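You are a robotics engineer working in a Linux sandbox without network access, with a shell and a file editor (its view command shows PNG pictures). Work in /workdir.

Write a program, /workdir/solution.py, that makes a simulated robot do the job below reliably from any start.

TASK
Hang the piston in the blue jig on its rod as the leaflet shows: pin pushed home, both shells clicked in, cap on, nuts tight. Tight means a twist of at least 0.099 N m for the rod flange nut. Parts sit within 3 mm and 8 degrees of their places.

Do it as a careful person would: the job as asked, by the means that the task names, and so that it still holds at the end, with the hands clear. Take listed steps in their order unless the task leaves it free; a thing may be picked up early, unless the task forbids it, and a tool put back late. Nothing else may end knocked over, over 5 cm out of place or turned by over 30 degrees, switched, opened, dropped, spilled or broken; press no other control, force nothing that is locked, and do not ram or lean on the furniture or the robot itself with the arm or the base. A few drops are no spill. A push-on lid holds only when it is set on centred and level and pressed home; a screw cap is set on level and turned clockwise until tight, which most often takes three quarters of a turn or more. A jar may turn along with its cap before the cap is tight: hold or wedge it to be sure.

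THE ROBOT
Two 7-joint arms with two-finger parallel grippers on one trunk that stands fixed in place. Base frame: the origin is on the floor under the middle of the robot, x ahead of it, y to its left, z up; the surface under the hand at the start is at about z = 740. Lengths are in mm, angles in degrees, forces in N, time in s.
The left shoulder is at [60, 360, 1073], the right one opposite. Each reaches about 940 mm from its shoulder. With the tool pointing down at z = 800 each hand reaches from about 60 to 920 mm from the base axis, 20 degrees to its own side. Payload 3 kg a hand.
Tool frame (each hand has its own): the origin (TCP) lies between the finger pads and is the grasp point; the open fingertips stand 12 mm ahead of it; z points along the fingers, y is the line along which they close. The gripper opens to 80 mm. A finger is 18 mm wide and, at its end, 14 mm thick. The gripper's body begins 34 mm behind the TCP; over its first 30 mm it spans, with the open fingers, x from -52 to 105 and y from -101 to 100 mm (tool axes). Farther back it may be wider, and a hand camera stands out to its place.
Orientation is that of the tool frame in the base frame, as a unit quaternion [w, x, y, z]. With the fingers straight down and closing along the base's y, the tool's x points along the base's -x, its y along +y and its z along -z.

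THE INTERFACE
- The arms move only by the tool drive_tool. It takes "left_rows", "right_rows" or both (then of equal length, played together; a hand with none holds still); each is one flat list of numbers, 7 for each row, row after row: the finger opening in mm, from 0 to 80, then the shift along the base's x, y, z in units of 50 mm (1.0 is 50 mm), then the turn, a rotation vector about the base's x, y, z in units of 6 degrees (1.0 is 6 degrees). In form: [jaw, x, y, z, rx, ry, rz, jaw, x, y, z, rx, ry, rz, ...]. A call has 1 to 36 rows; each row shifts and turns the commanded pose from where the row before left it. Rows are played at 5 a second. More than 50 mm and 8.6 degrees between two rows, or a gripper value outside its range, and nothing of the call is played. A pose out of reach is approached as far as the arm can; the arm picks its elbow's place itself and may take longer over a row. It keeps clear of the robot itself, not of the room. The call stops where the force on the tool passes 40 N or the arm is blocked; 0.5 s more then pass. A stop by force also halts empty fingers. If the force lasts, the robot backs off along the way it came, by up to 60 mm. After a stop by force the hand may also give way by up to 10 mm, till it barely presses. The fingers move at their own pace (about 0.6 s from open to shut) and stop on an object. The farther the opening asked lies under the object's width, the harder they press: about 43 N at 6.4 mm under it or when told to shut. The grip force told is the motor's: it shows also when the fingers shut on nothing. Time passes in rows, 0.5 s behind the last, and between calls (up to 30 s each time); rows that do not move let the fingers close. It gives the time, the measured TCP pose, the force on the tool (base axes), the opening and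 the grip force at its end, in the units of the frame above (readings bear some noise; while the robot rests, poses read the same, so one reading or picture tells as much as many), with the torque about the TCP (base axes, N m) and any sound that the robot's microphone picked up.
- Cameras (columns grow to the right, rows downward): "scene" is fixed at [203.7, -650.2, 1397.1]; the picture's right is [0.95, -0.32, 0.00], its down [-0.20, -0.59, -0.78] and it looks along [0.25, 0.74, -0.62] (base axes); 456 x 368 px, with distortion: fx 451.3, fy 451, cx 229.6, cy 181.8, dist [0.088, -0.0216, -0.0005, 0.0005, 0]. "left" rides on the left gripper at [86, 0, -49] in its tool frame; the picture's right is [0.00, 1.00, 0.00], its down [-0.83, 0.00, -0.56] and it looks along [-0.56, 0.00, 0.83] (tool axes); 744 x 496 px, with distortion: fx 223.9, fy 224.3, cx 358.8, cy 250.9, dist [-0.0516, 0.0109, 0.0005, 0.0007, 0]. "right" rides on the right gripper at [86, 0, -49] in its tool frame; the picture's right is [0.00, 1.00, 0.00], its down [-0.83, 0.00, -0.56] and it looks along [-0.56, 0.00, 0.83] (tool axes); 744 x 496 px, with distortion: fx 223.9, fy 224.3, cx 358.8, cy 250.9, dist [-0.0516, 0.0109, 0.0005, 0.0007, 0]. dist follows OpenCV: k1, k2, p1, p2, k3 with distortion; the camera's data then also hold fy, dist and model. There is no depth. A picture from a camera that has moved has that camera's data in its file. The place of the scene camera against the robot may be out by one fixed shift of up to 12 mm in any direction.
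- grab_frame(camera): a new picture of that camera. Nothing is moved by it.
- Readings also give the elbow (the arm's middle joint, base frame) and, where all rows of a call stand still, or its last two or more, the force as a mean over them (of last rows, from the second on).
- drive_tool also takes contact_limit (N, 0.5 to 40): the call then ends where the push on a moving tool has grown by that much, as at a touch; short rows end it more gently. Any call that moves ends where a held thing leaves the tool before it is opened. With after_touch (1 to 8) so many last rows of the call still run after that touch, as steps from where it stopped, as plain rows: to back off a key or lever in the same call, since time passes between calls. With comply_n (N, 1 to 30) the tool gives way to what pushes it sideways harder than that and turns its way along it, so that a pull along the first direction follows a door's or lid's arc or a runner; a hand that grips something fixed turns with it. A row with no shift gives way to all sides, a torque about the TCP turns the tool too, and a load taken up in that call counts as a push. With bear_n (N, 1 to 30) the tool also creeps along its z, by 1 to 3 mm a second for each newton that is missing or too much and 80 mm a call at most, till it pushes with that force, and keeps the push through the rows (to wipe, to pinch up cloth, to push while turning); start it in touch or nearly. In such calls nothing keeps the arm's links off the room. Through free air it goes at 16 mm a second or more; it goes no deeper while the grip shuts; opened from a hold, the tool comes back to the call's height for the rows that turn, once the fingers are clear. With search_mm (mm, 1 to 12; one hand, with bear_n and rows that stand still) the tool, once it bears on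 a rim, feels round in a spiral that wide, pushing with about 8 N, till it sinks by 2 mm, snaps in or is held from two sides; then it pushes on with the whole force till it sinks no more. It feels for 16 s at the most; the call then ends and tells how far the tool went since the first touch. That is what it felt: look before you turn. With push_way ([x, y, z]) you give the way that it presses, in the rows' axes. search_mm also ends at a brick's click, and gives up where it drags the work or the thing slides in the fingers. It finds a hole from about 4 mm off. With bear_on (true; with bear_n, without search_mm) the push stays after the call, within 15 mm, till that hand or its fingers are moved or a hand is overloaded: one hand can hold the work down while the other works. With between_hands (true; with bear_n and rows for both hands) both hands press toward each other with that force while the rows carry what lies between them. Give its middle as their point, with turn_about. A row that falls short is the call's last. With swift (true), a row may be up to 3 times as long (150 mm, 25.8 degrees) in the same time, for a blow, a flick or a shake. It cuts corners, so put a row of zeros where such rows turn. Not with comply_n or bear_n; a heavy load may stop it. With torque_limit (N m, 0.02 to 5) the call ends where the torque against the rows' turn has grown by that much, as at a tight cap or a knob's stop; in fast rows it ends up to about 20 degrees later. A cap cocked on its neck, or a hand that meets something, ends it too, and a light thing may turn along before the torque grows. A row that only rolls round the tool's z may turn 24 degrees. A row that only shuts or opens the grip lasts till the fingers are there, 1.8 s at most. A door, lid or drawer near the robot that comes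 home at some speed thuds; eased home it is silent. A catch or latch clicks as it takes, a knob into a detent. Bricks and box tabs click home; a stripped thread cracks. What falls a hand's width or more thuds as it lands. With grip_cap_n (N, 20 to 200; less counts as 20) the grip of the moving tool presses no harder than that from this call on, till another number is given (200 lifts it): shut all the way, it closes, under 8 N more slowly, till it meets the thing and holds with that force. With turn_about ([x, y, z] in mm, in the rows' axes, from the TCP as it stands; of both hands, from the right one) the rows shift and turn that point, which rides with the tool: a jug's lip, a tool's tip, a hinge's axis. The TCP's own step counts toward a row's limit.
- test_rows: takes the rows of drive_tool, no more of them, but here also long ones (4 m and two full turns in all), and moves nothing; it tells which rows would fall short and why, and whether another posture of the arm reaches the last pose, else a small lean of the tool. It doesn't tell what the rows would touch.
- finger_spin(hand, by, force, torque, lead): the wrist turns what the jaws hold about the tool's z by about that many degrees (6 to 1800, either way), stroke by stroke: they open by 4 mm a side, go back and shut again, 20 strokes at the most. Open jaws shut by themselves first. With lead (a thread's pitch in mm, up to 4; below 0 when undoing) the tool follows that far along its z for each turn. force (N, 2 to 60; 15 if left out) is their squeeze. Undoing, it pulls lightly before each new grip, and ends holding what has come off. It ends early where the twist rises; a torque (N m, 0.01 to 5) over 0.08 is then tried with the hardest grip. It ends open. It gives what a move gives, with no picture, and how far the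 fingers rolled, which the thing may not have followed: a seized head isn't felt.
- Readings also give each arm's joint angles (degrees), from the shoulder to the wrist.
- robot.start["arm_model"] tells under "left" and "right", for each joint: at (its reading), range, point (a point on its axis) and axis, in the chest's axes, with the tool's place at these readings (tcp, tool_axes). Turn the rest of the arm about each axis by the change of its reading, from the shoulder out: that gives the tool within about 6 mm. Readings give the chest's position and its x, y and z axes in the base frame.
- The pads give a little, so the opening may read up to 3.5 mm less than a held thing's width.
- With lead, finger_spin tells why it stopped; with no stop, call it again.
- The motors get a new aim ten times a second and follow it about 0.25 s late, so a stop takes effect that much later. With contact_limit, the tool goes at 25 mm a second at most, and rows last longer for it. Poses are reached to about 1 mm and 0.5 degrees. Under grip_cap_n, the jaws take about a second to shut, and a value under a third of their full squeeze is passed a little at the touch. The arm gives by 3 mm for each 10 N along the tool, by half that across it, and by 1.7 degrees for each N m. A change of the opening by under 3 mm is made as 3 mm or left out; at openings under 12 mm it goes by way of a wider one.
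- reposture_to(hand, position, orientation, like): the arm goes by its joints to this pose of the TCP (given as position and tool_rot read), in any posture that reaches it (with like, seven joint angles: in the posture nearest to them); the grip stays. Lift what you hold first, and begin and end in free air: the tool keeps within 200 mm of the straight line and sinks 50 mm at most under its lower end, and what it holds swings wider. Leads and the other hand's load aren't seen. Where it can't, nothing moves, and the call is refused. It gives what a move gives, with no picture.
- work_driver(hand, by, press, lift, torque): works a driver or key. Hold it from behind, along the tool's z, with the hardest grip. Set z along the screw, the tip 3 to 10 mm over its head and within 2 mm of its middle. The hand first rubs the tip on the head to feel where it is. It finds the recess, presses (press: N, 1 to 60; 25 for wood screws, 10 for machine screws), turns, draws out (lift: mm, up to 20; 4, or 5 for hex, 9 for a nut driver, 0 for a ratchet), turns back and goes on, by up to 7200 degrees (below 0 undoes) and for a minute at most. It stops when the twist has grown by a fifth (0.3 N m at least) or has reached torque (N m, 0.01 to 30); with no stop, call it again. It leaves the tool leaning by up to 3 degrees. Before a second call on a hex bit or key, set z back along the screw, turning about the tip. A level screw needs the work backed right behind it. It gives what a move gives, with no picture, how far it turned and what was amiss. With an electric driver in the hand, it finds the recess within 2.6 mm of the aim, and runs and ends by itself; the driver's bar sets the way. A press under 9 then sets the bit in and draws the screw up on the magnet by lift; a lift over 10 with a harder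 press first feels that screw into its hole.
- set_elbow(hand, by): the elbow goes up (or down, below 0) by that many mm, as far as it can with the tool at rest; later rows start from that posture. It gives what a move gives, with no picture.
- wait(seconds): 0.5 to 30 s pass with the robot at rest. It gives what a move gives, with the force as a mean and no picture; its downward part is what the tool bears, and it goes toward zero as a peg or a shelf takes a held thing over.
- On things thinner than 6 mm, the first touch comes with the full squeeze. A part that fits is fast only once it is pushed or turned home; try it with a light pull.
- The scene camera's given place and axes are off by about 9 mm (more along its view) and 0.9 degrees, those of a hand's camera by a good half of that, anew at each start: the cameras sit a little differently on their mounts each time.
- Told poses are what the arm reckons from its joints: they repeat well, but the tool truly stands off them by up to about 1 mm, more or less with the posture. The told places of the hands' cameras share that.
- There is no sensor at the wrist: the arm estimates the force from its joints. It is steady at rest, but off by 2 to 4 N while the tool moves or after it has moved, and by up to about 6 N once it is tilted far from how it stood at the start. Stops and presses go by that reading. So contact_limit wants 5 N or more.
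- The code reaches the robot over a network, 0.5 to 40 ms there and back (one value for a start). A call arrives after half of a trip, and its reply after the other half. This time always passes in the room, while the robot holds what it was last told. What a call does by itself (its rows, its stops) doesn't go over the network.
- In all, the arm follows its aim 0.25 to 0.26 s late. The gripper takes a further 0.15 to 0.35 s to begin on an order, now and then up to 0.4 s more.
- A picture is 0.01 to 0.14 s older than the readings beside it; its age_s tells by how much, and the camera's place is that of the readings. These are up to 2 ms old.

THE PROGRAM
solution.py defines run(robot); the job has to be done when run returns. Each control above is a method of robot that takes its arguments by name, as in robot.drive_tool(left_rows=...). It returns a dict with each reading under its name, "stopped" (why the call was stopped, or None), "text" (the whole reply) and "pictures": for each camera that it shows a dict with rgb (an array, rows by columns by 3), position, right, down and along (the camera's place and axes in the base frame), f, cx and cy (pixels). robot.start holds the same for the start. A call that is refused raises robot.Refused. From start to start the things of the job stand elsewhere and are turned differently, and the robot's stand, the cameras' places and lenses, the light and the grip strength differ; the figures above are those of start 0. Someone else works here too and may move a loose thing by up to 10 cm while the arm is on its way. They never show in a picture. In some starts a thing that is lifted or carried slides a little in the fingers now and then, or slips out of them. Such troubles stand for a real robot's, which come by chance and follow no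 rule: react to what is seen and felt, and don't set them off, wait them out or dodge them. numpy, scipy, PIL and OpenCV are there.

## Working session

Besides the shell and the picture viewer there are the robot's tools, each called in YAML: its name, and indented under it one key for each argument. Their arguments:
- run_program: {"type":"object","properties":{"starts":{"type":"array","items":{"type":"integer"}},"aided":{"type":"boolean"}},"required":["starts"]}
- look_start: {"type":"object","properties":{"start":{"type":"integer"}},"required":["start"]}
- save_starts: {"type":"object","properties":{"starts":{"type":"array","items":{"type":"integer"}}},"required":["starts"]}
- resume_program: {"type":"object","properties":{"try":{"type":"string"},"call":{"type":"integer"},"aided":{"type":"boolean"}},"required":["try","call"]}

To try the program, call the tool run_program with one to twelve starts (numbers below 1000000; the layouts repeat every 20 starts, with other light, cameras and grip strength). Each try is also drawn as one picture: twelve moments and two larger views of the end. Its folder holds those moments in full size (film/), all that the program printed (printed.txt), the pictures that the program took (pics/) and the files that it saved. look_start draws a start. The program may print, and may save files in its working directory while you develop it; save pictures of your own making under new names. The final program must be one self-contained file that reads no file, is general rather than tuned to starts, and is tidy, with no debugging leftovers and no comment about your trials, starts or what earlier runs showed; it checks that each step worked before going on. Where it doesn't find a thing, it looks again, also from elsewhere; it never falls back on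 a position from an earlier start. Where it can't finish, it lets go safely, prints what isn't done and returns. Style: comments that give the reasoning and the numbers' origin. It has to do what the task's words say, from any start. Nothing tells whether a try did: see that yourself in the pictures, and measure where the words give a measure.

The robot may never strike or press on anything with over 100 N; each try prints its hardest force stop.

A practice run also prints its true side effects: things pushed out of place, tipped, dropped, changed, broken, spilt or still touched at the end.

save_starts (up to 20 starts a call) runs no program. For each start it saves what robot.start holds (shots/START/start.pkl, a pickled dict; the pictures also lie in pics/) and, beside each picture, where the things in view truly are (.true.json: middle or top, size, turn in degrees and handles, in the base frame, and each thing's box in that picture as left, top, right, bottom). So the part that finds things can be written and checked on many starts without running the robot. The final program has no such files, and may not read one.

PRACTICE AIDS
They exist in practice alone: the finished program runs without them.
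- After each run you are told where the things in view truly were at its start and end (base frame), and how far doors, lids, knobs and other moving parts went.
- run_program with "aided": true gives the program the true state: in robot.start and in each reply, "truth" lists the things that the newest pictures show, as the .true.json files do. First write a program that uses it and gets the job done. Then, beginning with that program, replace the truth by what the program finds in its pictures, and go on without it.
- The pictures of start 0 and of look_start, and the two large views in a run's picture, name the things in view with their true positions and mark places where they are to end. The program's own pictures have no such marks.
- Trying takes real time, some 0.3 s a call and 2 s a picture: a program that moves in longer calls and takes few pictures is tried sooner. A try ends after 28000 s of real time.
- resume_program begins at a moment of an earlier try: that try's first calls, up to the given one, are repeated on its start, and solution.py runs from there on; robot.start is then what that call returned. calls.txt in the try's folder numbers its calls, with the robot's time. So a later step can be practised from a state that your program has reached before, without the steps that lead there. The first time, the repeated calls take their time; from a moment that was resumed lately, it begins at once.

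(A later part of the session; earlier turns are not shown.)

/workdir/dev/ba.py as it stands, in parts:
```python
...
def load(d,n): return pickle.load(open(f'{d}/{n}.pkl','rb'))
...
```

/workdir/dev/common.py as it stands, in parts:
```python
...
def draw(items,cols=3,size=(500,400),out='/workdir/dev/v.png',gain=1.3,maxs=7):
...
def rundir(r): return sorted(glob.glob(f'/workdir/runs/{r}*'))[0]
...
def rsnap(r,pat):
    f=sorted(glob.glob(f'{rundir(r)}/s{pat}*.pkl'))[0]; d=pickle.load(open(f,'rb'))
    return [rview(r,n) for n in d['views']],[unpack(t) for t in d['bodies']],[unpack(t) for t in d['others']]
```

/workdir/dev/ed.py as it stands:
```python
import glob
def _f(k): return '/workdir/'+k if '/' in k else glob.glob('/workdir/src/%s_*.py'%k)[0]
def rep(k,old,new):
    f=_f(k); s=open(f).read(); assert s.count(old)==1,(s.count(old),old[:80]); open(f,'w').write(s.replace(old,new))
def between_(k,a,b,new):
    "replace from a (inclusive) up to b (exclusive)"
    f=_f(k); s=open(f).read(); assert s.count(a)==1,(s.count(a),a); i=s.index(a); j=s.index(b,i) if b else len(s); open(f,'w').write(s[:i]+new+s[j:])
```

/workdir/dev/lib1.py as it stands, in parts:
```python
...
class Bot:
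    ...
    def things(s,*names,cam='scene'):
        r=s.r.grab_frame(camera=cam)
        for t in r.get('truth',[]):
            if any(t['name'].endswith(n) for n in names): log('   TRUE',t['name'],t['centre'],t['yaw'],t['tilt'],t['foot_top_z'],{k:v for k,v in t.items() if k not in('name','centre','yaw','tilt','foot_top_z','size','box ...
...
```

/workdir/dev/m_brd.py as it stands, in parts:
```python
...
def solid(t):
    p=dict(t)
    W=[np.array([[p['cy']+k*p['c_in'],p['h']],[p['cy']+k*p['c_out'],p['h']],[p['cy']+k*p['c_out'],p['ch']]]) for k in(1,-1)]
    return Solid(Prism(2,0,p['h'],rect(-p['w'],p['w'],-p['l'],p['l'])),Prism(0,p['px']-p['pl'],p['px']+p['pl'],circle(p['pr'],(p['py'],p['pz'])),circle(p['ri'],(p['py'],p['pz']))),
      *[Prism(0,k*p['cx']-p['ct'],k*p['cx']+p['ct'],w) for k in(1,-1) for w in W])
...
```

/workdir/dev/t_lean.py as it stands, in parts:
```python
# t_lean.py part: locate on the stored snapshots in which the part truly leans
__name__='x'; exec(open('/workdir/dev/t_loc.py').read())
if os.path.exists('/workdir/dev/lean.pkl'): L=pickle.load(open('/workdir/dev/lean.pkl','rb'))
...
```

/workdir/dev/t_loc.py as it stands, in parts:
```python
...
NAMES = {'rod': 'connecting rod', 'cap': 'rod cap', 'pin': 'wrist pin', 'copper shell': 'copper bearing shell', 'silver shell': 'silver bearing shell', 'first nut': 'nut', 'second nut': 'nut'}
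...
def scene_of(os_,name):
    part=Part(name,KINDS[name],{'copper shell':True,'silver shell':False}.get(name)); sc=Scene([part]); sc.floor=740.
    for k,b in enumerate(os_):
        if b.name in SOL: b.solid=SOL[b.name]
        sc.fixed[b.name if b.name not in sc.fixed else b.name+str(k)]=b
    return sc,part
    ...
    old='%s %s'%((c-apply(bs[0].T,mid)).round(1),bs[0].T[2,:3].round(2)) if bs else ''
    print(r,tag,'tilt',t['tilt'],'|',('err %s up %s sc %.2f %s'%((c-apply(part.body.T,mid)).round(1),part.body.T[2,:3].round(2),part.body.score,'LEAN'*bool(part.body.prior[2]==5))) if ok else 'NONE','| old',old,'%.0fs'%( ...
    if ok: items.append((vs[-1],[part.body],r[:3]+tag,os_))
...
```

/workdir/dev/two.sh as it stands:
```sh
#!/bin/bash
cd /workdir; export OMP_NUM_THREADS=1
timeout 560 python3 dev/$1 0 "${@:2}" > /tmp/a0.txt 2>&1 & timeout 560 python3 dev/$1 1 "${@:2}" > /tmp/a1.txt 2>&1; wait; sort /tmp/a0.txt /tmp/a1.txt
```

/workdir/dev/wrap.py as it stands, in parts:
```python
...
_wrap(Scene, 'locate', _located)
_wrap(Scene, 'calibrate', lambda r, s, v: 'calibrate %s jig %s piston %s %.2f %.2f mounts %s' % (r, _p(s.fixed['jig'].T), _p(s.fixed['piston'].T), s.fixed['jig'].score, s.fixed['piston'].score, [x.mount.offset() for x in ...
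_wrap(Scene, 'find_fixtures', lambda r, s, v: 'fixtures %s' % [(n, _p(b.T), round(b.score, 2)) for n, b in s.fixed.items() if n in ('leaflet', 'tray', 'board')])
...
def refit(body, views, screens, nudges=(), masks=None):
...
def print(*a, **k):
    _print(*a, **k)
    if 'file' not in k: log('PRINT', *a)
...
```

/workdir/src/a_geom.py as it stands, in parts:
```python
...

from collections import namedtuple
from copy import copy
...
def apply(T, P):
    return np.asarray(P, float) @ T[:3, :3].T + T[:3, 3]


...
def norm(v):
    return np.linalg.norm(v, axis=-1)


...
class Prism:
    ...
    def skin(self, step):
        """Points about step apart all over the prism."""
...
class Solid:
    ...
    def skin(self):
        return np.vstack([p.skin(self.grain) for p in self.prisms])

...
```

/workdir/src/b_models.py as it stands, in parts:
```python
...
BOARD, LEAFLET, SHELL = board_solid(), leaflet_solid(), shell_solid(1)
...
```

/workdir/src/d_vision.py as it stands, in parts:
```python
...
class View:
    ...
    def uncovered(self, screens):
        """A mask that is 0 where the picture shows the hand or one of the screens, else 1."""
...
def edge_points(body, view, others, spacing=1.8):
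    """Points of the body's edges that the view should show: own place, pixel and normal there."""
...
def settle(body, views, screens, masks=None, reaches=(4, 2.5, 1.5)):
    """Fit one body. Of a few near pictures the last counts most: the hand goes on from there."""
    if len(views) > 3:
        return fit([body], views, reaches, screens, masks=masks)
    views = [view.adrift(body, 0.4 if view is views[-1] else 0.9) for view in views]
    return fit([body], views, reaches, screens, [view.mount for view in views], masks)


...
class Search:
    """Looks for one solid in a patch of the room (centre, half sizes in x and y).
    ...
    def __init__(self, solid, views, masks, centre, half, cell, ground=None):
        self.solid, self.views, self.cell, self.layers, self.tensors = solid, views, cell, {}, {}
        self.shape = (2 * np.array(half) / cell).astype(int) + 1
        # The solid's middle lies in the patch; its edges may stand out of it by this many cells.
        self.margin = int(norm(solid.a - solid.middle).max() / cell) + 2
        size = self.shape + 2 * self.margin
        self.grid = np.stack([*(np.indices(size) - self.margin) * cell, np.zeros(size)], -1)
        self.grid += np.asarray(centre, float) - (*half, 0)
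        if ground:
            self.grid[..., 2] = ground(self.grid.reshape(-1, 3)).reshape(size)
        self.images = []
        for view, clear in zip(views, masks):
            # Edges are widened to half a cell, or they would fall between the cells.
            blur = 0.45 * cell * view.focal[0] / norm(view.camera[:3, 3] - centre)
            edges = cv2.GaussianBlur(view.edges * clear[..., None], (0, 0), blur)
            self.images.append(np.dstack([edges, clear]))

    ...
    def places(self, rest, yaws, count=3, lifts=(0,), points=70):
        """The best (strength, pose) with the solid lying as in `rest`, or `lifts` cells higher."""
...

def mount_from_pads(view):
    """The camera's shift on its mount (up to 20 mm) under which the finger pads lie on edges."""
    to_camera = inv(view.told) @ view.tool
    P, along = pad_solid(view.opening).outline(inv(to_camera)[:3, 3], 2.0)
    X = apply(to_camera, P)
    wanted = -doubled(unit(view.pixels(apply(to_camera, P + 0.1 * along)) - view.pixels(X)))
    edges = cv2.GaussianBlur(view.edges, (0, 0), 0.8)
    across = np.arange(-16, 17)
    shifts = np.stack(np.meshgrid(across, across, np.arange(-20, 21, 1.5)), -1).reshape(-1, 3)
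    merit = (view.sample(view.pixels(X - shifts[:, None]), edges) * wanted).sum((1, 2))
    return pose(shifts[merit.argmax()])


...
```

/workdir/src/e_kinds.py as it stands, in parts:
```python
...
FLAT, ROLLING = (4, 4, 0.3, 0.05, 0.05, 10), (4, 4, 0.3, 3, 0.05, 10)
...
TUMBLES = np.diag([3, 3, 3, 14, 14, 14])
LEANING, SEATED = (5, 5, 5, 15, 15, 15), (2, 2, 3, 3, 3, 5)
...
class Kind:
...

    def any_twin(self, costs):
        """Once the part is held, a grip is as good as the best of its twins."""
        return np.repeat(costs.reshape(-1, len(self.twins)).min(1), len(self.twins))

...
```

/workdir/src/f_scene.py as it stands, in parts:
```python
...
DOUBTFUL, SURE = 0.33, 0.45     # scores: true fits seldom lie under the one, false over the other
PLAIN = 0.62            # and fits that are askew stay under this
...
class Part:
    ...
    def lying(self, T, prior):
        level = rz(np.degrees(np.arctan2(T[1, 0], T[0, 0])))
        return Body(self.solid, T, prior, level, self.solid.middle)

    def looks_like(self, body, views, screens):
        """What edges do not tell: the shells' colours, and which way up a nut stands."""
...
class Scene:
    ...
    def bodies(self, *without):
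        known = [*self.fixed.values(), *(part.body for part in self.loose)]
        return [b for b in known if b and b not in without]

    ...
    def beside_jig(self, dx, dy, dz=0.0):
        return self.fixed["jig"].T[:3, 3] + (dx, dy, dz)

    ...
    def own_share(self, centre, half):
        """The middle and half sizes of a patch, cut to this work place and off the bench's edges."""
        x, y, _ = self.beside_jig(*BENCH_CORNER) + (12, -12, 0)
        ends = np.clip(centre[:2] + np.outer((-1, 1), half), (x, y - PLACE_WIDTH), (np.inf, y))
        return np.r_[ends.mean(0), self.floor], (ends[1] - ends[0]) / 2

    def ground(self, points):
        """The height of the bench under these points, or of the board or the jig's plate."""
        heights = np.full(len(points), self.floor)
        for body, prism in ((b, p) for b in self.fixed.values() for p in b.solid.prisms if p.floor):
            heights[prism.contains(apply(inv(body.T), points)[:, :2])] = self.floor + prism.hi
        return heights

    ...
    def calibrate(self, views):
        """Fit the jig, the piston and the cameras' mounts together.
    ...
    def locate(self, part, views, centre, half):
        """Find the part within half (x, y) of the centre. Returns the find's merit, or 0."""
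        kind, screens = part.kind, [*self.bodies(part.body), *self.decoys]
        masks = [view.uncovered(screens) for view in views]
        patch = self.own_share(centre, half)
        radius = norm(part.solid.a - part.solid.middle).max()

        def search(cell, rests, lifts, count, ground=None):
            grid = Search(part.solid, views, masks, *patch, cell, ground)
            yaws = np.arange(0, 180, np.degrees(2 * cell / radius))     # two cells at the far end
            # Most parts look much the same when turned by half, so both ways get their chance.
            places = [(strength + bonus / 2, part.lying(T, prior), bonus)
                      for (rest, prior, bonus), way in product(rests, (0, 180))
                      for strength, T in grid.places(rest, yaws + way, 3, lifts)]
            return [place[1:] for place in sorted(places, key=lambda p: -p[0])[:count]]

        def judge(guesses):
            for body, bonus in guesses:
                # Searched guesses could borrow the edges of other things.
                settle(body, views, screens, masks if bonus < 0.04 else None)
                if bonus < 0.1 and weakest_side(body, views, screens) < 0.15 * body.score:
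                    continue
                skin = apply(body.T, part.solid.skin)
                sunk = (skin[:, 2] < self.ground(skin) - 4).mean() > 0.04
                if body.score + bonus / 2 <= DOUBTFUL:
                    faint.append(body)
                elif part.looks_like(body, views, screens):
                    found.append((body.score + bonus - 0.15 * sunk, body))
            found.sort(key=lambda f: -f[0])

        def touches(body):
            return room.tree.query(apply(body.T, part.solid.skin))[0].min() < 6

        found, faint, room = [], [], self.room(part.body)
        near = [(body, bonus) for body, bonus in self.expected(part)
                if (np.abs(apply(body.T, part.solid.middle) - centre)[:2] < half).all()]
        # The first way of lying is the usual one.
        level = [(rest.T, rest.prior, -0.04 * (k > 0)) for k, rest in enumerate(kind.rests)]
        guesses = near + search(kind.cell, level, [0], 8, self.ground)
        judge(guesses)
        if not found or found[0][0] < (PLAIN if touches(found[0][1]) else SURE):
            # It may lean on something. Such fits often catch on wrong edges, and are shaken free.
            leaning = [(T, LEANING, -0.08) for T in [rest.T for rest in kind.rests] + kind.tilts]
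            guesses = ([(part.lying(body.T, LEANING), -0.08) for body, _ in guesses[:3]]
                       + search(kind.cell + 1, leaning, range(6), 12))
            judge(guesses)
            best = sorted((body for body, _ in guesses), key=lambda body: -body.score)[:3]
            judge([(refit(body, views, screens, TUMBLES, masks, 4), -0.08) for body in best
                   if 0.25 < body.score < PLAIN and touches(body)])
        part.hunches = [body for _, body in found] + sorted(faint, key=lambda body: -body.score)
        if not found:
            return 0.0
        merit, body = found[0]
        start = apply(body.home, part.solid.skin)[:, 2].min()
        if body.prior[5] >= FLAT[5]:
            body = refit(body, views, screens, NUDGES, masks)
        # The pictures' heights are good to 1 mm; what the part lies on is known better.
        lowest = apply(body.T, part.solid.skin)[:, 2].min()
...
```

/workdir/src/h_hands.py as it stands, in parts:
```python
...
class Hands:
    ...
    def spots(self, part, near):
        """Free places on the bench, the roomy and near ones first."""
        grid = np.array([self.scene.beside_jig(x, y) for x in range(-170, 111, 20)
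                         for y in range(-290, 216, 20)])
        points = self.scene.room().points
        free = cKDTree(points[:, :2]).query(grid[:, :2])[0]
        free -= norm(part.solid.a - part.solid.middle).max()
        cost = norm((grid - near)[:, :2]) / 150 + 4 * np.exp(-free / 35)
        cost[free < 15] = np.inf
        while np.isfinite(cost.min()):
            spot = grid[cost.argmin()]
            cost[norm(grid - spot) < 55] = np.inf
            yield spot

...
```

```bash
cd /workdir && sed -i 's/^from collections import namedtuple/from collections import deque, namedtuple/' src/a_geom.py && cat > dev/t_reg.py <<'EOF'
# t_reg.py part RUNGLOB: locate (no earlier pose) on near snapshots of parts that lie flat; print the odd ones
__name__='x'; exec(open('/workdir/dev/t_loc.py').read())
n=0; T=0; lo=0
for f in sorted(glob.glob(f'/workdir/runs/{sys.argv[2]}/s*_loc_*.pkl'))[int(sys.argv[1])::2]:
    d=pickle.load(open(f,'rb'))
    if len(d['views'])>3 or not d['bodies']: continue
    r=f.split('/')[-2]; tag=f.split('/')[-1][1:-4]; name=tag[8:].replace('_',' ')
    vs,bs,os_=rsnap(r,tag); sc,part=scene_of(os_,name)
    tr=[t for t in vs[-1].truth if t['name'].endswith(NAMES[name])]
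    if not tr: continue
    mid=(part.solid.skin.min(0)+part.solid.skin.max(0))/2; ref=apply(bs[0].T,mid)
    t=min(tr,key=lambda t:norm(np.array(t['centre'])-ref)); c=np.array(t['centre'])
    if norm(c-ref)>10 or c[2]>800: continue
    t0=time.process_time(); m=sc.locate(part,vs,c+(3,-3,0),(25,25)); T+=time.process_time()-t0; n+=1; lo+=m<SURE
    e=norm(c-apply(part.body.T,mid)) if m else 99
    if e>2.5 or part.body.prior[2]==5: print(r[:3]+':'+r[9:],tag,'tilt',t['tilt'],'e%.1f old %.1f'%(e,norm(c-ref)),('up %s sc %.2f %s'%(part.body.T[2,:3].round(2),part.body.score,'LEAN'*bool(part.body.prior[2]==5))) if m else 'NONE',flush=True)
print('n',n,'unsure',lo,'cpu/n %.1f'%(T/n))
EOF
dev/two.sh t_reg.py "03[89]_start[56][0-57]"
```

```text
038:52 034_loc_copper_shell tilt 124 e0.4 old 0.4 up [-0.82  0.01 -0.57] sc 0.76 LEAN
038:60 063_loc_pin tilt 90 e4.9 old 4.9 up [-0. -0.  1.] sc 0.53 
038:61 023_loc_pin tilt 90 e0.7 old 1.2 up [ 0.02 -0.02  1.  ] sc 0.61 LEAN
039:54 068_loc_cap tilt 90 e6.2 old 1.2 up [-0.    0.99 -0.11] sc 0.63 LEAN
039:57 041_loc_silver_shell tilt 90 e2.6 old 2.5 up [-1.  0. -0.] sc 0.50 
039:57 073_loc_second_nut tilt 0 e2.0 old 1.4 up [0.05 0.12 0.99] sc 0.67 LEAN
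039:64 054_loc_cap tilt 90 e6.6 old 0.7 up [ 0.06 -0.99  0.16] sc 0.63 LEAN
039:65 035_loc_pin tilt 90 e5.6 old 5.7 up [0. 0. 1.] sc 0.51 
039:67 014_loc_rod tilt 90 e3.0 old 3.1 up [-1.  0.  0.] sc 0.63 LEAN
n 96 unsure 3 cpu/n 2.4
n 99 unsure 6 cpu/n 2.9
```

```bash
cd /workdir && cat > dev/t_w3.py <<'EOF'
__name__='x'; exec(open('/workdir/dev/t_loc.py').read())
_ws=weakest_side
def weakest_side(body,views,screens):
    w=_ws(body,views,screens); ALL.append((body,w)); return w
for r,tag in eval(sys.argv[1]):
    ALL=[]; vs,bs,os_=rsnap(r,tag); f=sorted(glob.glob(f'{rundir(r)}/s{tag}*'))[0]; name=f.split('/')[-1][9:-4].replace('_',' ')
    sc,part=scene_of(os_,name); c=apply(bs[0].T,part.solid.middle)
    m=sc.locate(part,vs,c+(3,-3,0),(25,25)); o=settle(part.lying(bs[0].T,FLAT),vs,os_)
    sk=apply(o.T,part.solid.skin)
    print(r,tag,'merit %.2f'%m,'logged',c.round(),bs[0].T[2,:3].round(2),'rescored %.2f'%o.score,'sunk %.2f'%(sk[:,2]<sc.ground(sk)-4).mean())
    for b,w in sorted(ALL[:8],key=lambda x:-x[0].score)[:3]: print('    flat',apply(b.T,part.solid.middle).round(),b.T[2,:3].round(2),'%.2f %.2f'%(b.score,w))
EOF
python3 dev/t_w3.py "[('039_start54','068_loc'),('039_start64','054_loc'),('039_start67','014_loc'),('039_start57','073_loc')]"
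```

```text
039_start54 068_loc merit 0.44 logged [530. 211. 779.] [-0.  1. -0.] rescored 0.47 sunk 0.00
    flat [530. 211. 778.] [ 0.  1. -0.] 0.48 0.39
    flat [530. 211. 778.] [0. 1. 0.] 0.40 0.32
    flat [548. 190. 778.] [-0.  1.  0.] 0.32 0.18
039_start64 054_loc merit 0.47 logged [580.  30. 778.] [0. 1. 0.] rescored 0.44 sunk 0.00
    flat [580.  30. 778.] [ 0.  1. -0.] 0.45 0.34
    flat [580.  30. 778.] [-0.  1.  0.] 0.44 0.35
    flat [591.  17. 751.] [-1.  0. -0.] 0.18 0.10
039_start67 014_loc merit 0.49 logged [425. 126. 751.] [-1.  0.  0.] rescored 0.64 sunk 0.00
    flat [425. 127. 751.] [-1.  0.  0.] 0.49 0.38
    flat [425. 121. 751.] [-1. -0.  0.] 0.23 0.13
    flat [415. 102. 751.] [-1.  0.  0.] 0.08 -0.01
039_start57 073_loc merit 0.59 logged [617. 126. 746.] [-0. -0.  1.] rescored 0.54 sunk 0.00
    flat [617. 126. 746.] [0. 0. 1.] 0.53 0.47
    flat [617. 126. 746.] [-0. -0.  1.] 0.52 0.47
    flat [617. 126. 746.] [ 0.  0. -1.] 0.50 0.42
```

```bash
cd /workdir && cat >> dev/t_w3.py <<'EOF'
    IT=globals().setdefault('IT',[]); IT+=[(v,[b],'%s %d %.2f'%(r[-2:],v.n,b.score),os_) for v in vs[-2:] for b in (o,part.body)]
draw(IT,cols=4,size=(360,400),gain=1.1)
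EOF
python3 dev/t_w3.py "[('039_start54','068_loc'),('039_start64','054_loc')]" > /dev/null
```

```text
(no output)
```

View /workdir/dev/v.png

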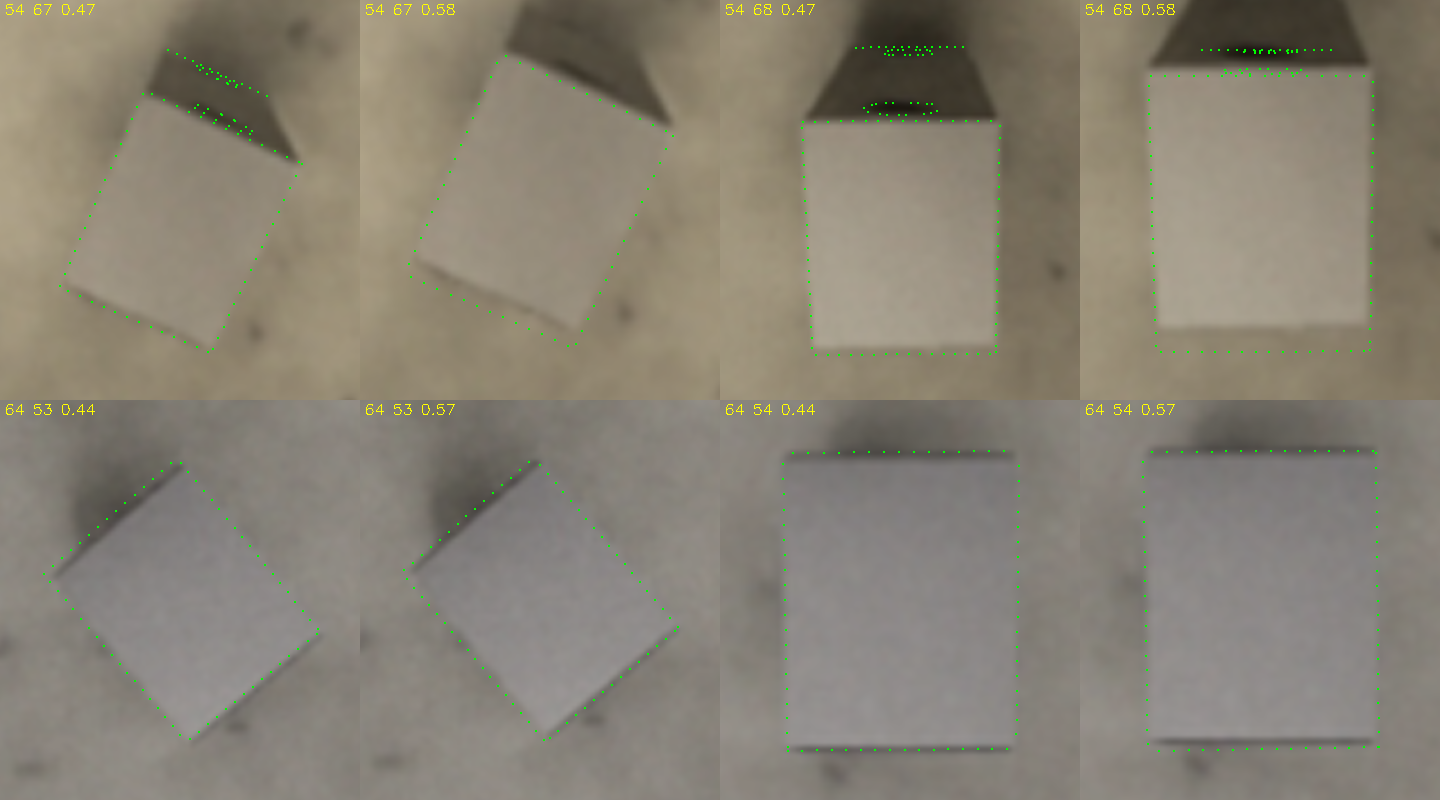

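```bash
cd /workdir && python3 - <<'EOF'
exec(open('/workdir/dev/ed.py').read())
rep('e','''    def any_twin(self, costs):''','''    def off_level(self, T):
        """How far its far end is tilted out of the nearest way of lying."""
        ups = np.array([rest.T[2, :3] for rest in self.rests]) @ self.twins[:, :3, :3]
        return norm(ups - T[2, :3]).min() * self.solid.radius

    def any_twin(self, costs):''')
rep('f','''                skin = apply(body.T, part.solid.skin)
                sunk = (skin[:, 2] < self.ground(skin) - 4).mean() > 0.04
''','')
rep('f','body.score + bonus - 0.15 * sunk, body','body.score + bonus - 0.12 * unlikely(body), body')
rep('f','''        found, faint, room =''','''        def unlikely(body):
            """Whether it would be sunk in the board or the plate, or lean for no cause."""
            skin = apply(body.T, part.solid.skin)
            if body.prior[2] == LEANING[2] and (kind.off_level(body.T) < 2.5 or not touches(body)):
                return True
            return (skin[:, 2] < self.ground(skin) - 4).mean() > 0.04

        found, faint, room =''')
rep('f','''        radius = norm(part.solid.a - part.solid.middle).max()
''','')
rep('f','np.degrees(2 * cell / radius))     #','np.degrees(2 * cell / part.solid.radius))  #')
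rep('d','int(norm(solid.a - solid.middle).max() / cell) + 2','int(solid.radius / cell) + 2')
rep('h','free -= norm(part.solid.a - part.solid.middle).max()','free -= part.solid.radius')
EOF
grep -n "class Solid" -A32 src/a_geom.py
```

```text
211:class Solid:
212-    """Prisms, and perhaps bare lines (pairs of ends) that are matched besides their edges."""
213-
214-    def __init__(self, *prisms, lines=(), grain=5.0):
215-        self.prisms, self.grain = prisms, grain
216-        self.lines = np.array(lines, float).reshape(-1, 2, 3)
217-        a, b = self.lines.transpose(1, 0, 2)
218-        parts = [p.edges() for p in prisms if p.drawn] + [(a, b, 0 * a, 0 * a)]
219-        self.a, self.b, self.n1, self.n2 = (np.vstack(x) for x in zip(*parts))
220-
221-    @cached_property
222-    def skin(self):
223-        return np.vstack([p.skin(self.grain) for p in self.prisms])
224-
225-    @cached_property
226-    def middle(self):
227-        return (self.a.min(0) + self.a.max(0)) / 2
228-
229-    def joined(self, other, d=(0, 0, 0)):
230-        """This solid with another one, whose origin comes to lie at d."""
231-        d = np.array(d, float)
232-        return Solid(*self.prisms, *[p.moved(d) for p in other.prisms], grain=self.grain,
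233-                     lines=np.vstack([self.lines, other.lines + d]))
234-
235-    def grounded(self, T):
236-        """The pose with T's turn in which the solid stands on z = 0, its middle over the origin."""
237-        x, y, _ = apply(T, self.middle)
238-        return shift(-x, -y, -apply(T, self.skin)[:, 2].min()) @ T
239-
240-    def hides(self, P, eye):
241-        """P and the eye in the solid's own frame; a point on its surface does not hide itself."""
242-        P = P + 0.5 * unit(eye - P)
243-        out = np.zeros(len(P), bool)
```

```bash
cd /workdir && python3 - <<'EOF'
exec(open('/workdir/dev/ed.py').read())
rep('a','''    def joined(self, other''','''    @cached_property
    def radius(self):
        return norm(self.a - self.middle).max()

    def joined(self, other''')
EOF
python3 dev/t_w3.py "[('039_start54','068_loc'),('039_start64','054_loc'),('039_start67','014_loc'),('039_start57','073_loc')]" | grep merit | cut -c1-40; python3 - <<'EOF'
import pickle
L=pickle.load(open('/workdir/dev/lean.pkl','rb')); pickle.dump([x for x in L if x[0][:3]+x[0][9:] not in ('02514','02728','03131')],open('/workdir/dev/lean.pkl','wb'))
EOF
dev/two.sh t_lean.py | paste - - | cut -c1-110
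```

```text
039_start54 068_loc merit 0.44 logged [5
039_start64 054_loc merit 0.41 logged [5
039_start67 014_loc merit 0.49 logged [4
039_start57 073_loc merit 0.53 logged [6
027:26 013 sil 10 t101 e0.9 dt0 0.42 28s	028:26 013 sil 10 t101 e1.1 dt0 0.41 29s
028:26 038 sil 2 t23 e1.1 dt3 0.54 11s	028:26 041 sil 3 t23 e1.8 dt1 0.55 17s
031:32 013 cop 10 t124 e0.3 dt1 0.65 16s	031:32 039 cop 10 t123 e0.3 dt1 0.64 16s
031:32 041 cop 2 t123 e1.3 dt0 0.72 9s	033:26 013 sil 10 t101 e1.0 dt1 0.40 28s
036:46 013 sil 10 t101 e2.0 dt2 0.44 28s	036:46 035 sil 2 t100 e2.0 dt3 0.58 12s
038:52 013 cop 10 t124 e0.9 dt1 0.65 15s	038:52 034 cop 2 t124 e0.4 dt1 0.76 8s
039:66 013 sil 10 t101 e1.4 dt3 0.45 28s	039:66 039 sil 3 t100 e0.3 dt1 0.48 16s
039:66 041 sil 2 t100 e0.6 dt1 0.50 19s	039:66 044 sil 3 t100 e1.5 dt3 0.44 13s
039:66 046 sil 2 t100 e1.6 dt2 0.54 12s	039:66 048 sil 2 t100 e3.3 dt1 0.55 15s
039:66 070 sil 10 t100 e1.4 dt2 0.45 28s	
```

```bash
cd /workdir && sed -i 's#for d in sorted(glob.glob(./workdir/runs/.+sys.argv\[1\]+.\*.))\[int(sys.argv\[2\])::2\]:#for d in sorted(sum([glob.glob("/workdir/runs/"+g+"*") for g in sys.argv[2].split(",")],[]))[int(sys.argv[1])::2]:#' dev/t_stock.py && dev/two.sh t_stock.py "039_start66,036_start46,033_start26,028_start26,037_start52,038_start52,031_start32,039_start62"
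```

```text
02826 le 0.67 tr 0.65 bo 0.53 | rod 0.60 cap 0.66 pin 0.45 cop 0.72 sil 0.41 fir 0.43 sec 0.37 201s
03132 le 0.55 tr 0.67 bo 0.59 | rod 0.63 cap 0.65 pin 0.44 cop NONE sil 0.49 fir 0.46 sec 0.44 221s
03326 le 0.67 tr 0.66 bo 0.54 | rod 0.61 cap 0.66 pin 0.45 cop 0.73 sil 0.40 fir 0.45 sec 0.37 126s
03646 le 0.62 tr 0.62 bo 0.55 | rod 0.64 cap 0.67 pin 0.46 cop 0.72 sil 0.44 fir 0.50 sec 0.40 126s
```

```bash
cd /workdir && ps aux --sort=-%cpu | head -3 | cut -c1-150; cat > dev/t_rk.py <<'EOF'
# t_rk.py part: rank of the true place among the leaning search's candidates, whole bench
__name__='x'; exec(open('/workdir/dev/t_loc.py').read())
for r,tag,name in [('031_start32','013_loc_copper','copper shell'),('039_start66','013_loc_silver','silver shell'),('038_start52','013_loc_copper','copper shell'),('036_start46','013_loc_silver','silver shell')][int(sys.argv[1])::2]:
    vs,bs,os_=rsnap(r,tag); sc,part=scene_of(os_,name); M={}
    for v in vs: v.mount=M.setdefault(v.side,v.mount)
    sc.calibrate(vs); c=np.array([t['centre'] for v in vs for t in v.truth if t['name'].endswith(NAMES[name])][0])
    masks=[v.uncovered(sc.bodies()) for v in vs]; kind=part.kind
    for d in (0,0.8,1.6):
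      t0=time.process_time(); ce,ha=sc.own_share(sc.beside_jig(-20,-50),(260,360)); cell=2.5
      g=Search(part.solid,vs,masks,ce+(d,d,0),ha,cell); yaws=np.arange(0,180,np.degrees(2*cell/part.solid.radius))
      P=sorted([(s,T) for T0 in [x.T for x in kind.rests]+kind.tilts for w in (0,180) for s,T in g.places(T0,yaws+w,3,range(6))],key=lambda p:-p[0])
      print(r,d,len(kind.tilts),len(P),'%.0fs'%(time.process_time()-t0),'true ranks',[(k,round(s,2)) for k,(s,T) in enumerate(P) if norm(apply(T,part.solid.middle)-c)<7][:3],'top',[(apply(T,part.solid.middle)[:2].round().astype(int).tolist(),round(s,2)) for s,T in P[:12:4]],flush=True)
EOF
dev/two.sh t_rk.py | sed 's/np.float64//g' | cut -c1-220
```

```text
USER       PID %CPU %MEM    VSZ   RSS TTY      STAT START   TIME COMMAND
root         1  0.4  0.3  67720 15408 ?        S<Ll 00:22   4:10 /process_api --firecracker-init --addr 0.0.0.0:2024 --max-ws-buffer-size 32768 --bloc
031_start32 0 78 486 30s true ranks [(19, (0.21)), (30, (0.2)), (68, (0.18))] top [([613, -175], (0.33)), ([615, -180], (0.28)), ([505, -235], (0.24))]
031_start32 0.8 78 486 31s true ranks [(16, (0.22)), (36, (0.2)), (80, (0.17))] top [([613, -176], (0.33)), ([613, -179], (0.28)), ([616, -176], (0.23))]
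031_start32 1.6 78 486 30s true ranks [(11, (0.23)), (31, (0.2)), (66, (0.18))] top [([614, -176], (0.34)), ([614, -176], (0.28)), ([612, -181], (0.24))]
036_start46 0 78 486 31s true ranks [(6, (0.22)), (8, (0.21)), (11, (0.2))] top [([555, 45], (0.25)), ([555, 45], (0.22)), ([598, -155], (0.21))]
036_start46 0.8 78 486 34s true ranks [(5, (0.22)), (10, (0.21)), (11, (0.2))] top [([556, 46], (0.24)), ([561, 156], (0.22)), ([558, 43], (0.21))]
036_start46 1.6 78 486 23s true ranks [(7, (0.21)), (9, (0.21)), (10, (0.2))] top [([554, 44], (0.25)), ([554, 44], (0.22)), ([559, 42], (0.21))]
038_start52 0 78 486 31s true ranks [(8, (0.23)), (10, (0.22)), (15, (0.21))] top [([615, -178], (0.31)), ([615, -178], (0.27)), ([487, -373], (0.23))]
038_start52 0.8 78 486 34s true ranks [(5, (0.24)), (10, (0.22)), (13, (0.21))] top [([613, -177], (0.33)), ([615, -177], (0.26)), ([613, -179], (0.24))]
038_start52 1.6 78 486 24s true ranks [(6, (0.24)), (9, (0.23)), (16, (0.21))] top [([614, -176], (0.33)), ([614, -176], (0.26)), ([614, -181], (0.23))]
039_start66 0 78 486 27s true ranks [(9, (0.22)), (11, (0.21)), (25, (0.19))] top [([579, -55], (0.26)), ([582, -58], (0.22)), ([554, 45], (0.22))]
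039_start66 0.8 78 486 31s true ranks [(12, (0.21)), (18, (0.2)), (35, (0.18))] top [([580, -57], (0.26)), ([578, -62], (0.22)), ([555, 43], (0.21))]
039_start66 1.6 78 486 32s true ranks [(11, (0.21)), (17, (0.2)), (21, (0.19))] top [([581, -56], (0.26)), ([581, -56], (0.23)), ([591, -76], (0.21))]
```

```bash
cd /workdir && python3 - <<'EOF'
exec(open('/workdir/dev/ed.py').read())
between_('f','''            places = [(strength + bonus / 2''','''        def judge(''','''            strengths, guesses = zip(*[
                (strength + bonus / 2, (part.lying(T, prior), bonus))
                for (rest, prior, bonus), way in product(rests, (0, 180))
                for strength, T in grid.places(rest, yaws + way, 3, lifts)])
            middles = np.array([apply(body.T, part.solid.middle) for body, _ in guesses])
            return [guesses[k] for k in varied(np.array(strengths), middles, count)]

''')
rep('d','''def mount_from_pads(view):''','''def varied(strengths, points, count):
    """Which finds to follow up: the strongest, but so that no one place takes up all of them."""
    for _ in range(min(count, len(points))):
        k = strengths.argmax()
        strengths = strengths - 0.025 * (norm(points - points[k]) < 15)
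        strengths[k] = -np.inf
        yield k


def mount_from_pads(view):''')
EOF
cat > dev/t_one.py <<'EOF'
__name__='x'; exec(open('/workdir/dev/t_loc.py').read())
for r,tag,name in [('031_start32','013_loc_copper','copper shell'),('039_start66','013_loc_silver','silver shell'),('037_start52','013_loc_rod','copper shell'),('036_start46','013_loc_silver','silver shell'),('039_start66','070_loc_silver','silver shell'),('033_start26','013_loc_silver','silver shell')][int(sys.argv[1])::2]:
    vs,bs,os_=rsnap(r,tag); sc,part=scene_of(os_,name); M={}
    if tag<'02':
      for v in vs: v.mount=M.setdefault(v.side,v.mount)
      sc.calibrate(vs)
    c=np.array([t['centre'] for v in vs for t in v.truth if t['name'].endswith(NAMES[name])][0]); t0=time.process_time()
    m=sc.locate(part,vs,sc.beside_jig(-20,-50),(260,360))
    print(r,tag,'merit %.2f'%m,'err %.1f'%norm(part.middle-c) if m else '',[(round(float(norm(apply(b.T,part.solid.middle)-c))),round(b.score,2)) for b in part.hunches[:7]],'%.0fs'%(time.process_time()-t0),flush=True)
EOF
dev/two.sh t_one.py
```

```text
031_start32 013_loc_copper merit 0.57 err 0.3 [(1, 0.65), (230, 0.36), (137, 0.34), (137, 0.33), (120, 0.33), (230, 0.29), (261, 0.28)] 31s
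033_start26 013_loc_silver merit 0.37 err 1.0 [(3, 0.45), (2, 0.44), (2, 0.42), (2, 0.41), (2, 0.4), (2, 0.4), (7, 0.34)] 31s
036_start46 013_loc_silver merit 0.38 err 2.0 [(3, 0.46), (2, 0.46), (3, 0.44), (2, 0.44), (2, 0.43), (2, 0.43), (309, 0.37)] 32s
037_start52 013_loc_rod merit 0.57 err 1.2 [(1, 0.65), (229, 0.35), (102, 0.3), (122, 0.3), (225, 0.22), (118, 0.22), (122, 0.22)] 25s
039_start66 013_loc_silver merit 0.38 err 1.5 [(2, 0.46), (2, 0.45), (2, 0.45), (5, 0.41), (206, 0.51), (205, 0.39), (101, 0.39)] 37s
039_start66 070_loc_silver merit 0.37 err 1.3 [(2, 0.45), (2, 0.44), (211, 0.56), (2, 0.43), (4, 0.4), (106, 0.35), (208, 0.4)] 36s
```

```bash
cd /workdir && cat > dev/t_f.py <<'EOF'
__name__='x'; exec(open('/workdir/dev/t_loc.py').read())
vs,bs,os_=rsnap('039_start66','070_loc_silver'); sc,part=scene_of(os_,'silver shell')
m=sc.locate(part,vs,np.array((555,45,740.)),(25,25)); b=max(part.hunches,key=lambda b:b.score); print(m,b.score,apply(b.T,SHELL.middle),b.T[2,:3])
scr=sc.bodies(part.body)
print([len(edge_points(b,v,scr)[1]) for v in vs])
vv=sorted(vs,key=lambda v:-len(edge_points(b,v,scr)[1]))[:4]
draw([(v,[b],'%d'%v.n,scr) for v in vv],cols=4,size=(360,340),gain=1.1,maxs=5)
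EOF
python3 dev/t_f.py
```

```text
0.3869994165839523 0.5869994165839523 [560.82  48.74 738.28] [ 0.93 -0.06  0.35]
[24, 18, 5, 10, 12, 24, 36, 22, 18, 24]
```

View /workdir/dev/v.png

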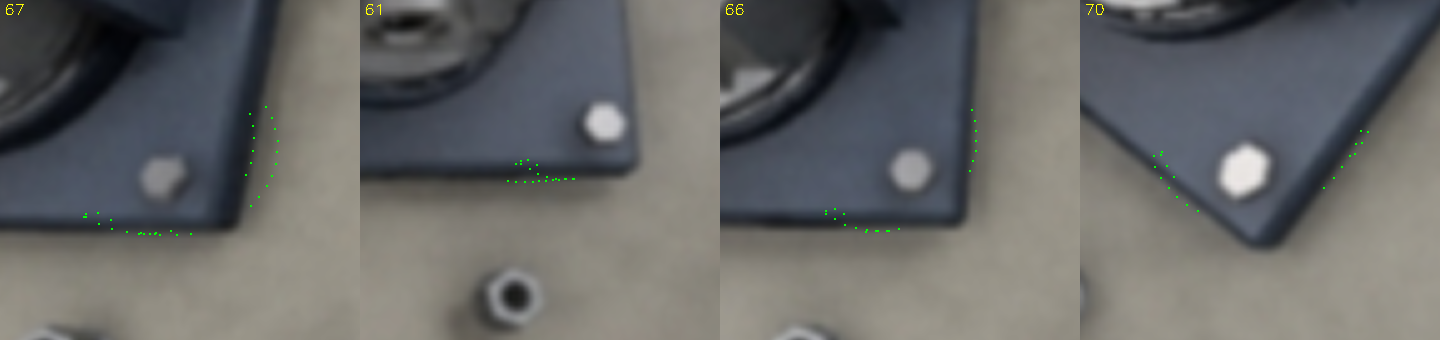

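```bash
cd /workdir && python3 - <<'EOF'
exec(open('/workdir/dev/ed.py').read())
between_('f','''        def judge(guesses):''','''        found, faint, room =''','''        def touches(body):
            return room.tree.query(apply(body.T, part.solid.skin))[0].min() < 6

        def possible(body):
            skin = apply(body.T, part.solid.skin)
            return (skin[:, 2] < self.ground(skin) - 4).mean() < 0.07

        def judge(guesses):
            for body, bonus in guesses:
                # Searched guesses could borrow the edges of other things.
                settle(body, views, screens, masks if bonus < 0.04 else None)
                if bonus < 0.1 and not (possible(body)
                                        and weakest_side(body, views, screens) > 0.15 * body.score):
                    continue
                if body.score + bonus / 2 <= DOUBTFUL:
                    faint.append(body)
                elif part.looks_like(body, views, screens):
                    # A freer fit always scores better, so leaning needs a cause and a true tilt.
                    idle = body.prior[2] == LEANING[2] and not (
                        touches(body) and kind.off_level(body.T) > 2.5)
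                    found.append((body.score + bonus - 0.12 * idle, body))
            found.sort(key=lambda f: -f[0])

''')
rep('f','''            best = sorted((body for body, _ in guesses), key=lambda body: -body.score)[:3]
            judge([(refit(body, views, screens, TUMBLES, masks, 4), -0.08) for body in best
                   if 0.25 < body.score < PLAIN and touches(body)])
''','''            best = sorted((body for body, _ in guesses if possible(body)), key=lambda b: -b.score)
            judge([(refit(body, views, screens, TUMBLES, masks, 4), -0.08) for body in best[:3]
                   if 0.25 < body.score < PLAIN and touches(body)])
''')
EOF
dev/two.sh t_one.py;  dev/two.sh t_lean.py | paste - - | cut -c1-110
```

```text
031_start32 013_loc_copper merit 0.57 err 0.3 [(1, 0.65), (137, 0.34), (137, 0.33), (120, 0.33), (230, 0.29), (135, 0.27), (136, 0.27)] 32s
033_start26 013_loc_silver merit 0.37 err 1.0 [(3, 0.45), (2, 0.44), (2, 0.42), (2, 0.41), (2, 0.4), (2, 0.4), (102, 0.39)] 31s
036_start46 013_loc_silver merit 0.38 err 2.0 [(3, 0.46), (2, 0.46), (3, 0.44), (2, 0.44), (2, 0.43), (2, 0.43), (101, 0.36)] 35s
037_start52 013_loc_rod merit 0.57 err 1.2 [(1, 0.65), (225, 0.22), (118, 0.22), (122, 0.22)] 27s
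039_start66 013_loc_silver merit 0.38 err 1.5 [(2, 0.46), (2, 0.45), (2, 0.45), (5, 0.41), (101, 0.39), (202, 0.35), (110, 0.35)] 42s
039_start66 070_loc_silver merit 0.37 err 1.3 [(2, 0.45), (2, 0.44), (2, 0.43), (4, 0.4), (106, 0.35), (102, 0.39), (101, 0.39)] 35s
027:26 013 sil 10 t101 e0.9 dt0 0.42 14s	028:26 013 sil 10 t101 e1.1 dt0 0.41 14s
028:26 038 sil 2 t23 e1.1 dt3 0.54 6s	028:26 041 sil 3 t23 e1.8 dt1 0.55 9s
031:32 013 cop 10 t124 e0.3 dt1 0.65 9s	031:32 039 cop 10 t123 e0.3 dt1 0.64 8s
031:32 041 cop 2 t123 e8.3 dt33 0.49 7s	033:26 013 sil 10 t101 e1.0 dt1 0.40 15s
036:46 013 sil 10 t101 e2.0 dt2 0.44 15s	036:46 035 sil 2 t100 e2.0 dt3 0.58 6s
038:52 013 cop 10 t124 e0.9 dt1 0.66 12s	038:52 034 cop 2 t124 e7.5 dt34 0.56 6s
039:66 013 sil 10 t101 e1.4 dt3 0.45 15s	039:66 039 sil 3 t100 e5.1 dt41 0.38 9s
039:66 041 sil 2 t100 e0.6 dt1 0.50 10s	039:66 044 sil 3 t100 e14.7 dt10 0.36 7s
039:66 046 sil 2 t100 e6.7 dt35 0.48 6s	039:66 048 sil 2 t100 NONE 5s
039:66 070 sil 10 t100 e1.4 dt2 0.45 14s	
```

```bash
cd /workdir && cat > dev/t_l2.py <<'EOF'
__name__='x'; exec(open('/workdir/dev/t_loc.py').read())
src=open('/workdir/src/f_scene.py').read(); dv=open('/workdir/src/d_vision.py').read(); dv=dv[dv.index('def varied'):dv.index('def mount_from_pads')]
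L=[x for x in pickle.load(open('/workdir/dev/lean.pkl','rb')) if x[5]<4]
for label,subs in eval(sys.argv[2])[int(sys.argv[1])::2]:
  s=src+dv
  for a,b in subs: assert a in s,a; s=s.replace(a,b)
  exec(s); out=[]; t0=time.process_time()
  for r,tag,name,c,tilt,n in L:
    vs,bs,os_=rsnap(r,tag); sc,part=scene_of(os_,name); c=np.array(c,float)
    ok=sc.locate(part,vs,c+(3,-3,0),(25,25)); mid=(part.solid.skin.min(0)+part.solid.skin.max(0))/2
    out.append('%.0f/%.2f'%(norm(c-apply(part.body.T,mid)),part.body.score) if ok else 'NONE')
  print(label,' '.join(out),'%.0fs'%(time.process_time()-t0),flush=True)
EOF
dev/two.sh t_l2.py "[('A novary',[('0.025 *','0.0 *')]),('B noseedf',[(' if possible(body)), key',' ), key')]),('C both',[('0.025 *','0.0 *'),(' if possible(body)), key',' ), key')]),('D novary 6seeds',[('0.025 *','0.0 *'),('best[:3]','best[:6]')]),('E 6seeds',[('best[:3]','best[:6]')]),('F 24cand',[('range(6), 12','range(6), 24')]),('G .15',[('< 0.07','< 0.15')])]"
```

```text
A novary 1/0.54 2/0.55 1/0.72 2/0.58 0/0.76 0/0.48 1/0.50 2/0.44 2/0.54 3/0.55 67s
B noseedf 1/0.54 2/0.55 8/0.49 2/0.58 7/0.56 0/0.48 1/0.50 2/0.44 7/0.48 5/0.54 71s
C both 1/0.54 2/0.55 1/0.72 2/0.58 0/0.76 0/0.48 1/0.50 2/0.44 2/0.54 3/0.55 66s
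D novary 6seeds 1/0.54 2/0.55 1/0.72 3/0.58 0/0.76 0/0.48 1/0.50 2/0.44 2/0.54 3/0.55 99s
E 6seeds 1/0.54 2/0.55 8/0.49 3/0.58 7/0.56 5/0.38 1/0.50 15/0.36 7/0.48 NONE 100s
F 24cand 1/0.54 2/0.55 1/0.70 2/0.58 0/0.76 5/0.38 1/0.50 2/0.44 7/0.48 3/0.55 77s
G .15 1/0.54 2/0.55 8/0.49 6/0.55 7/0.56 0/0.48 1/0.50 6/0.43 7/0.48 5/0.54 74s
```

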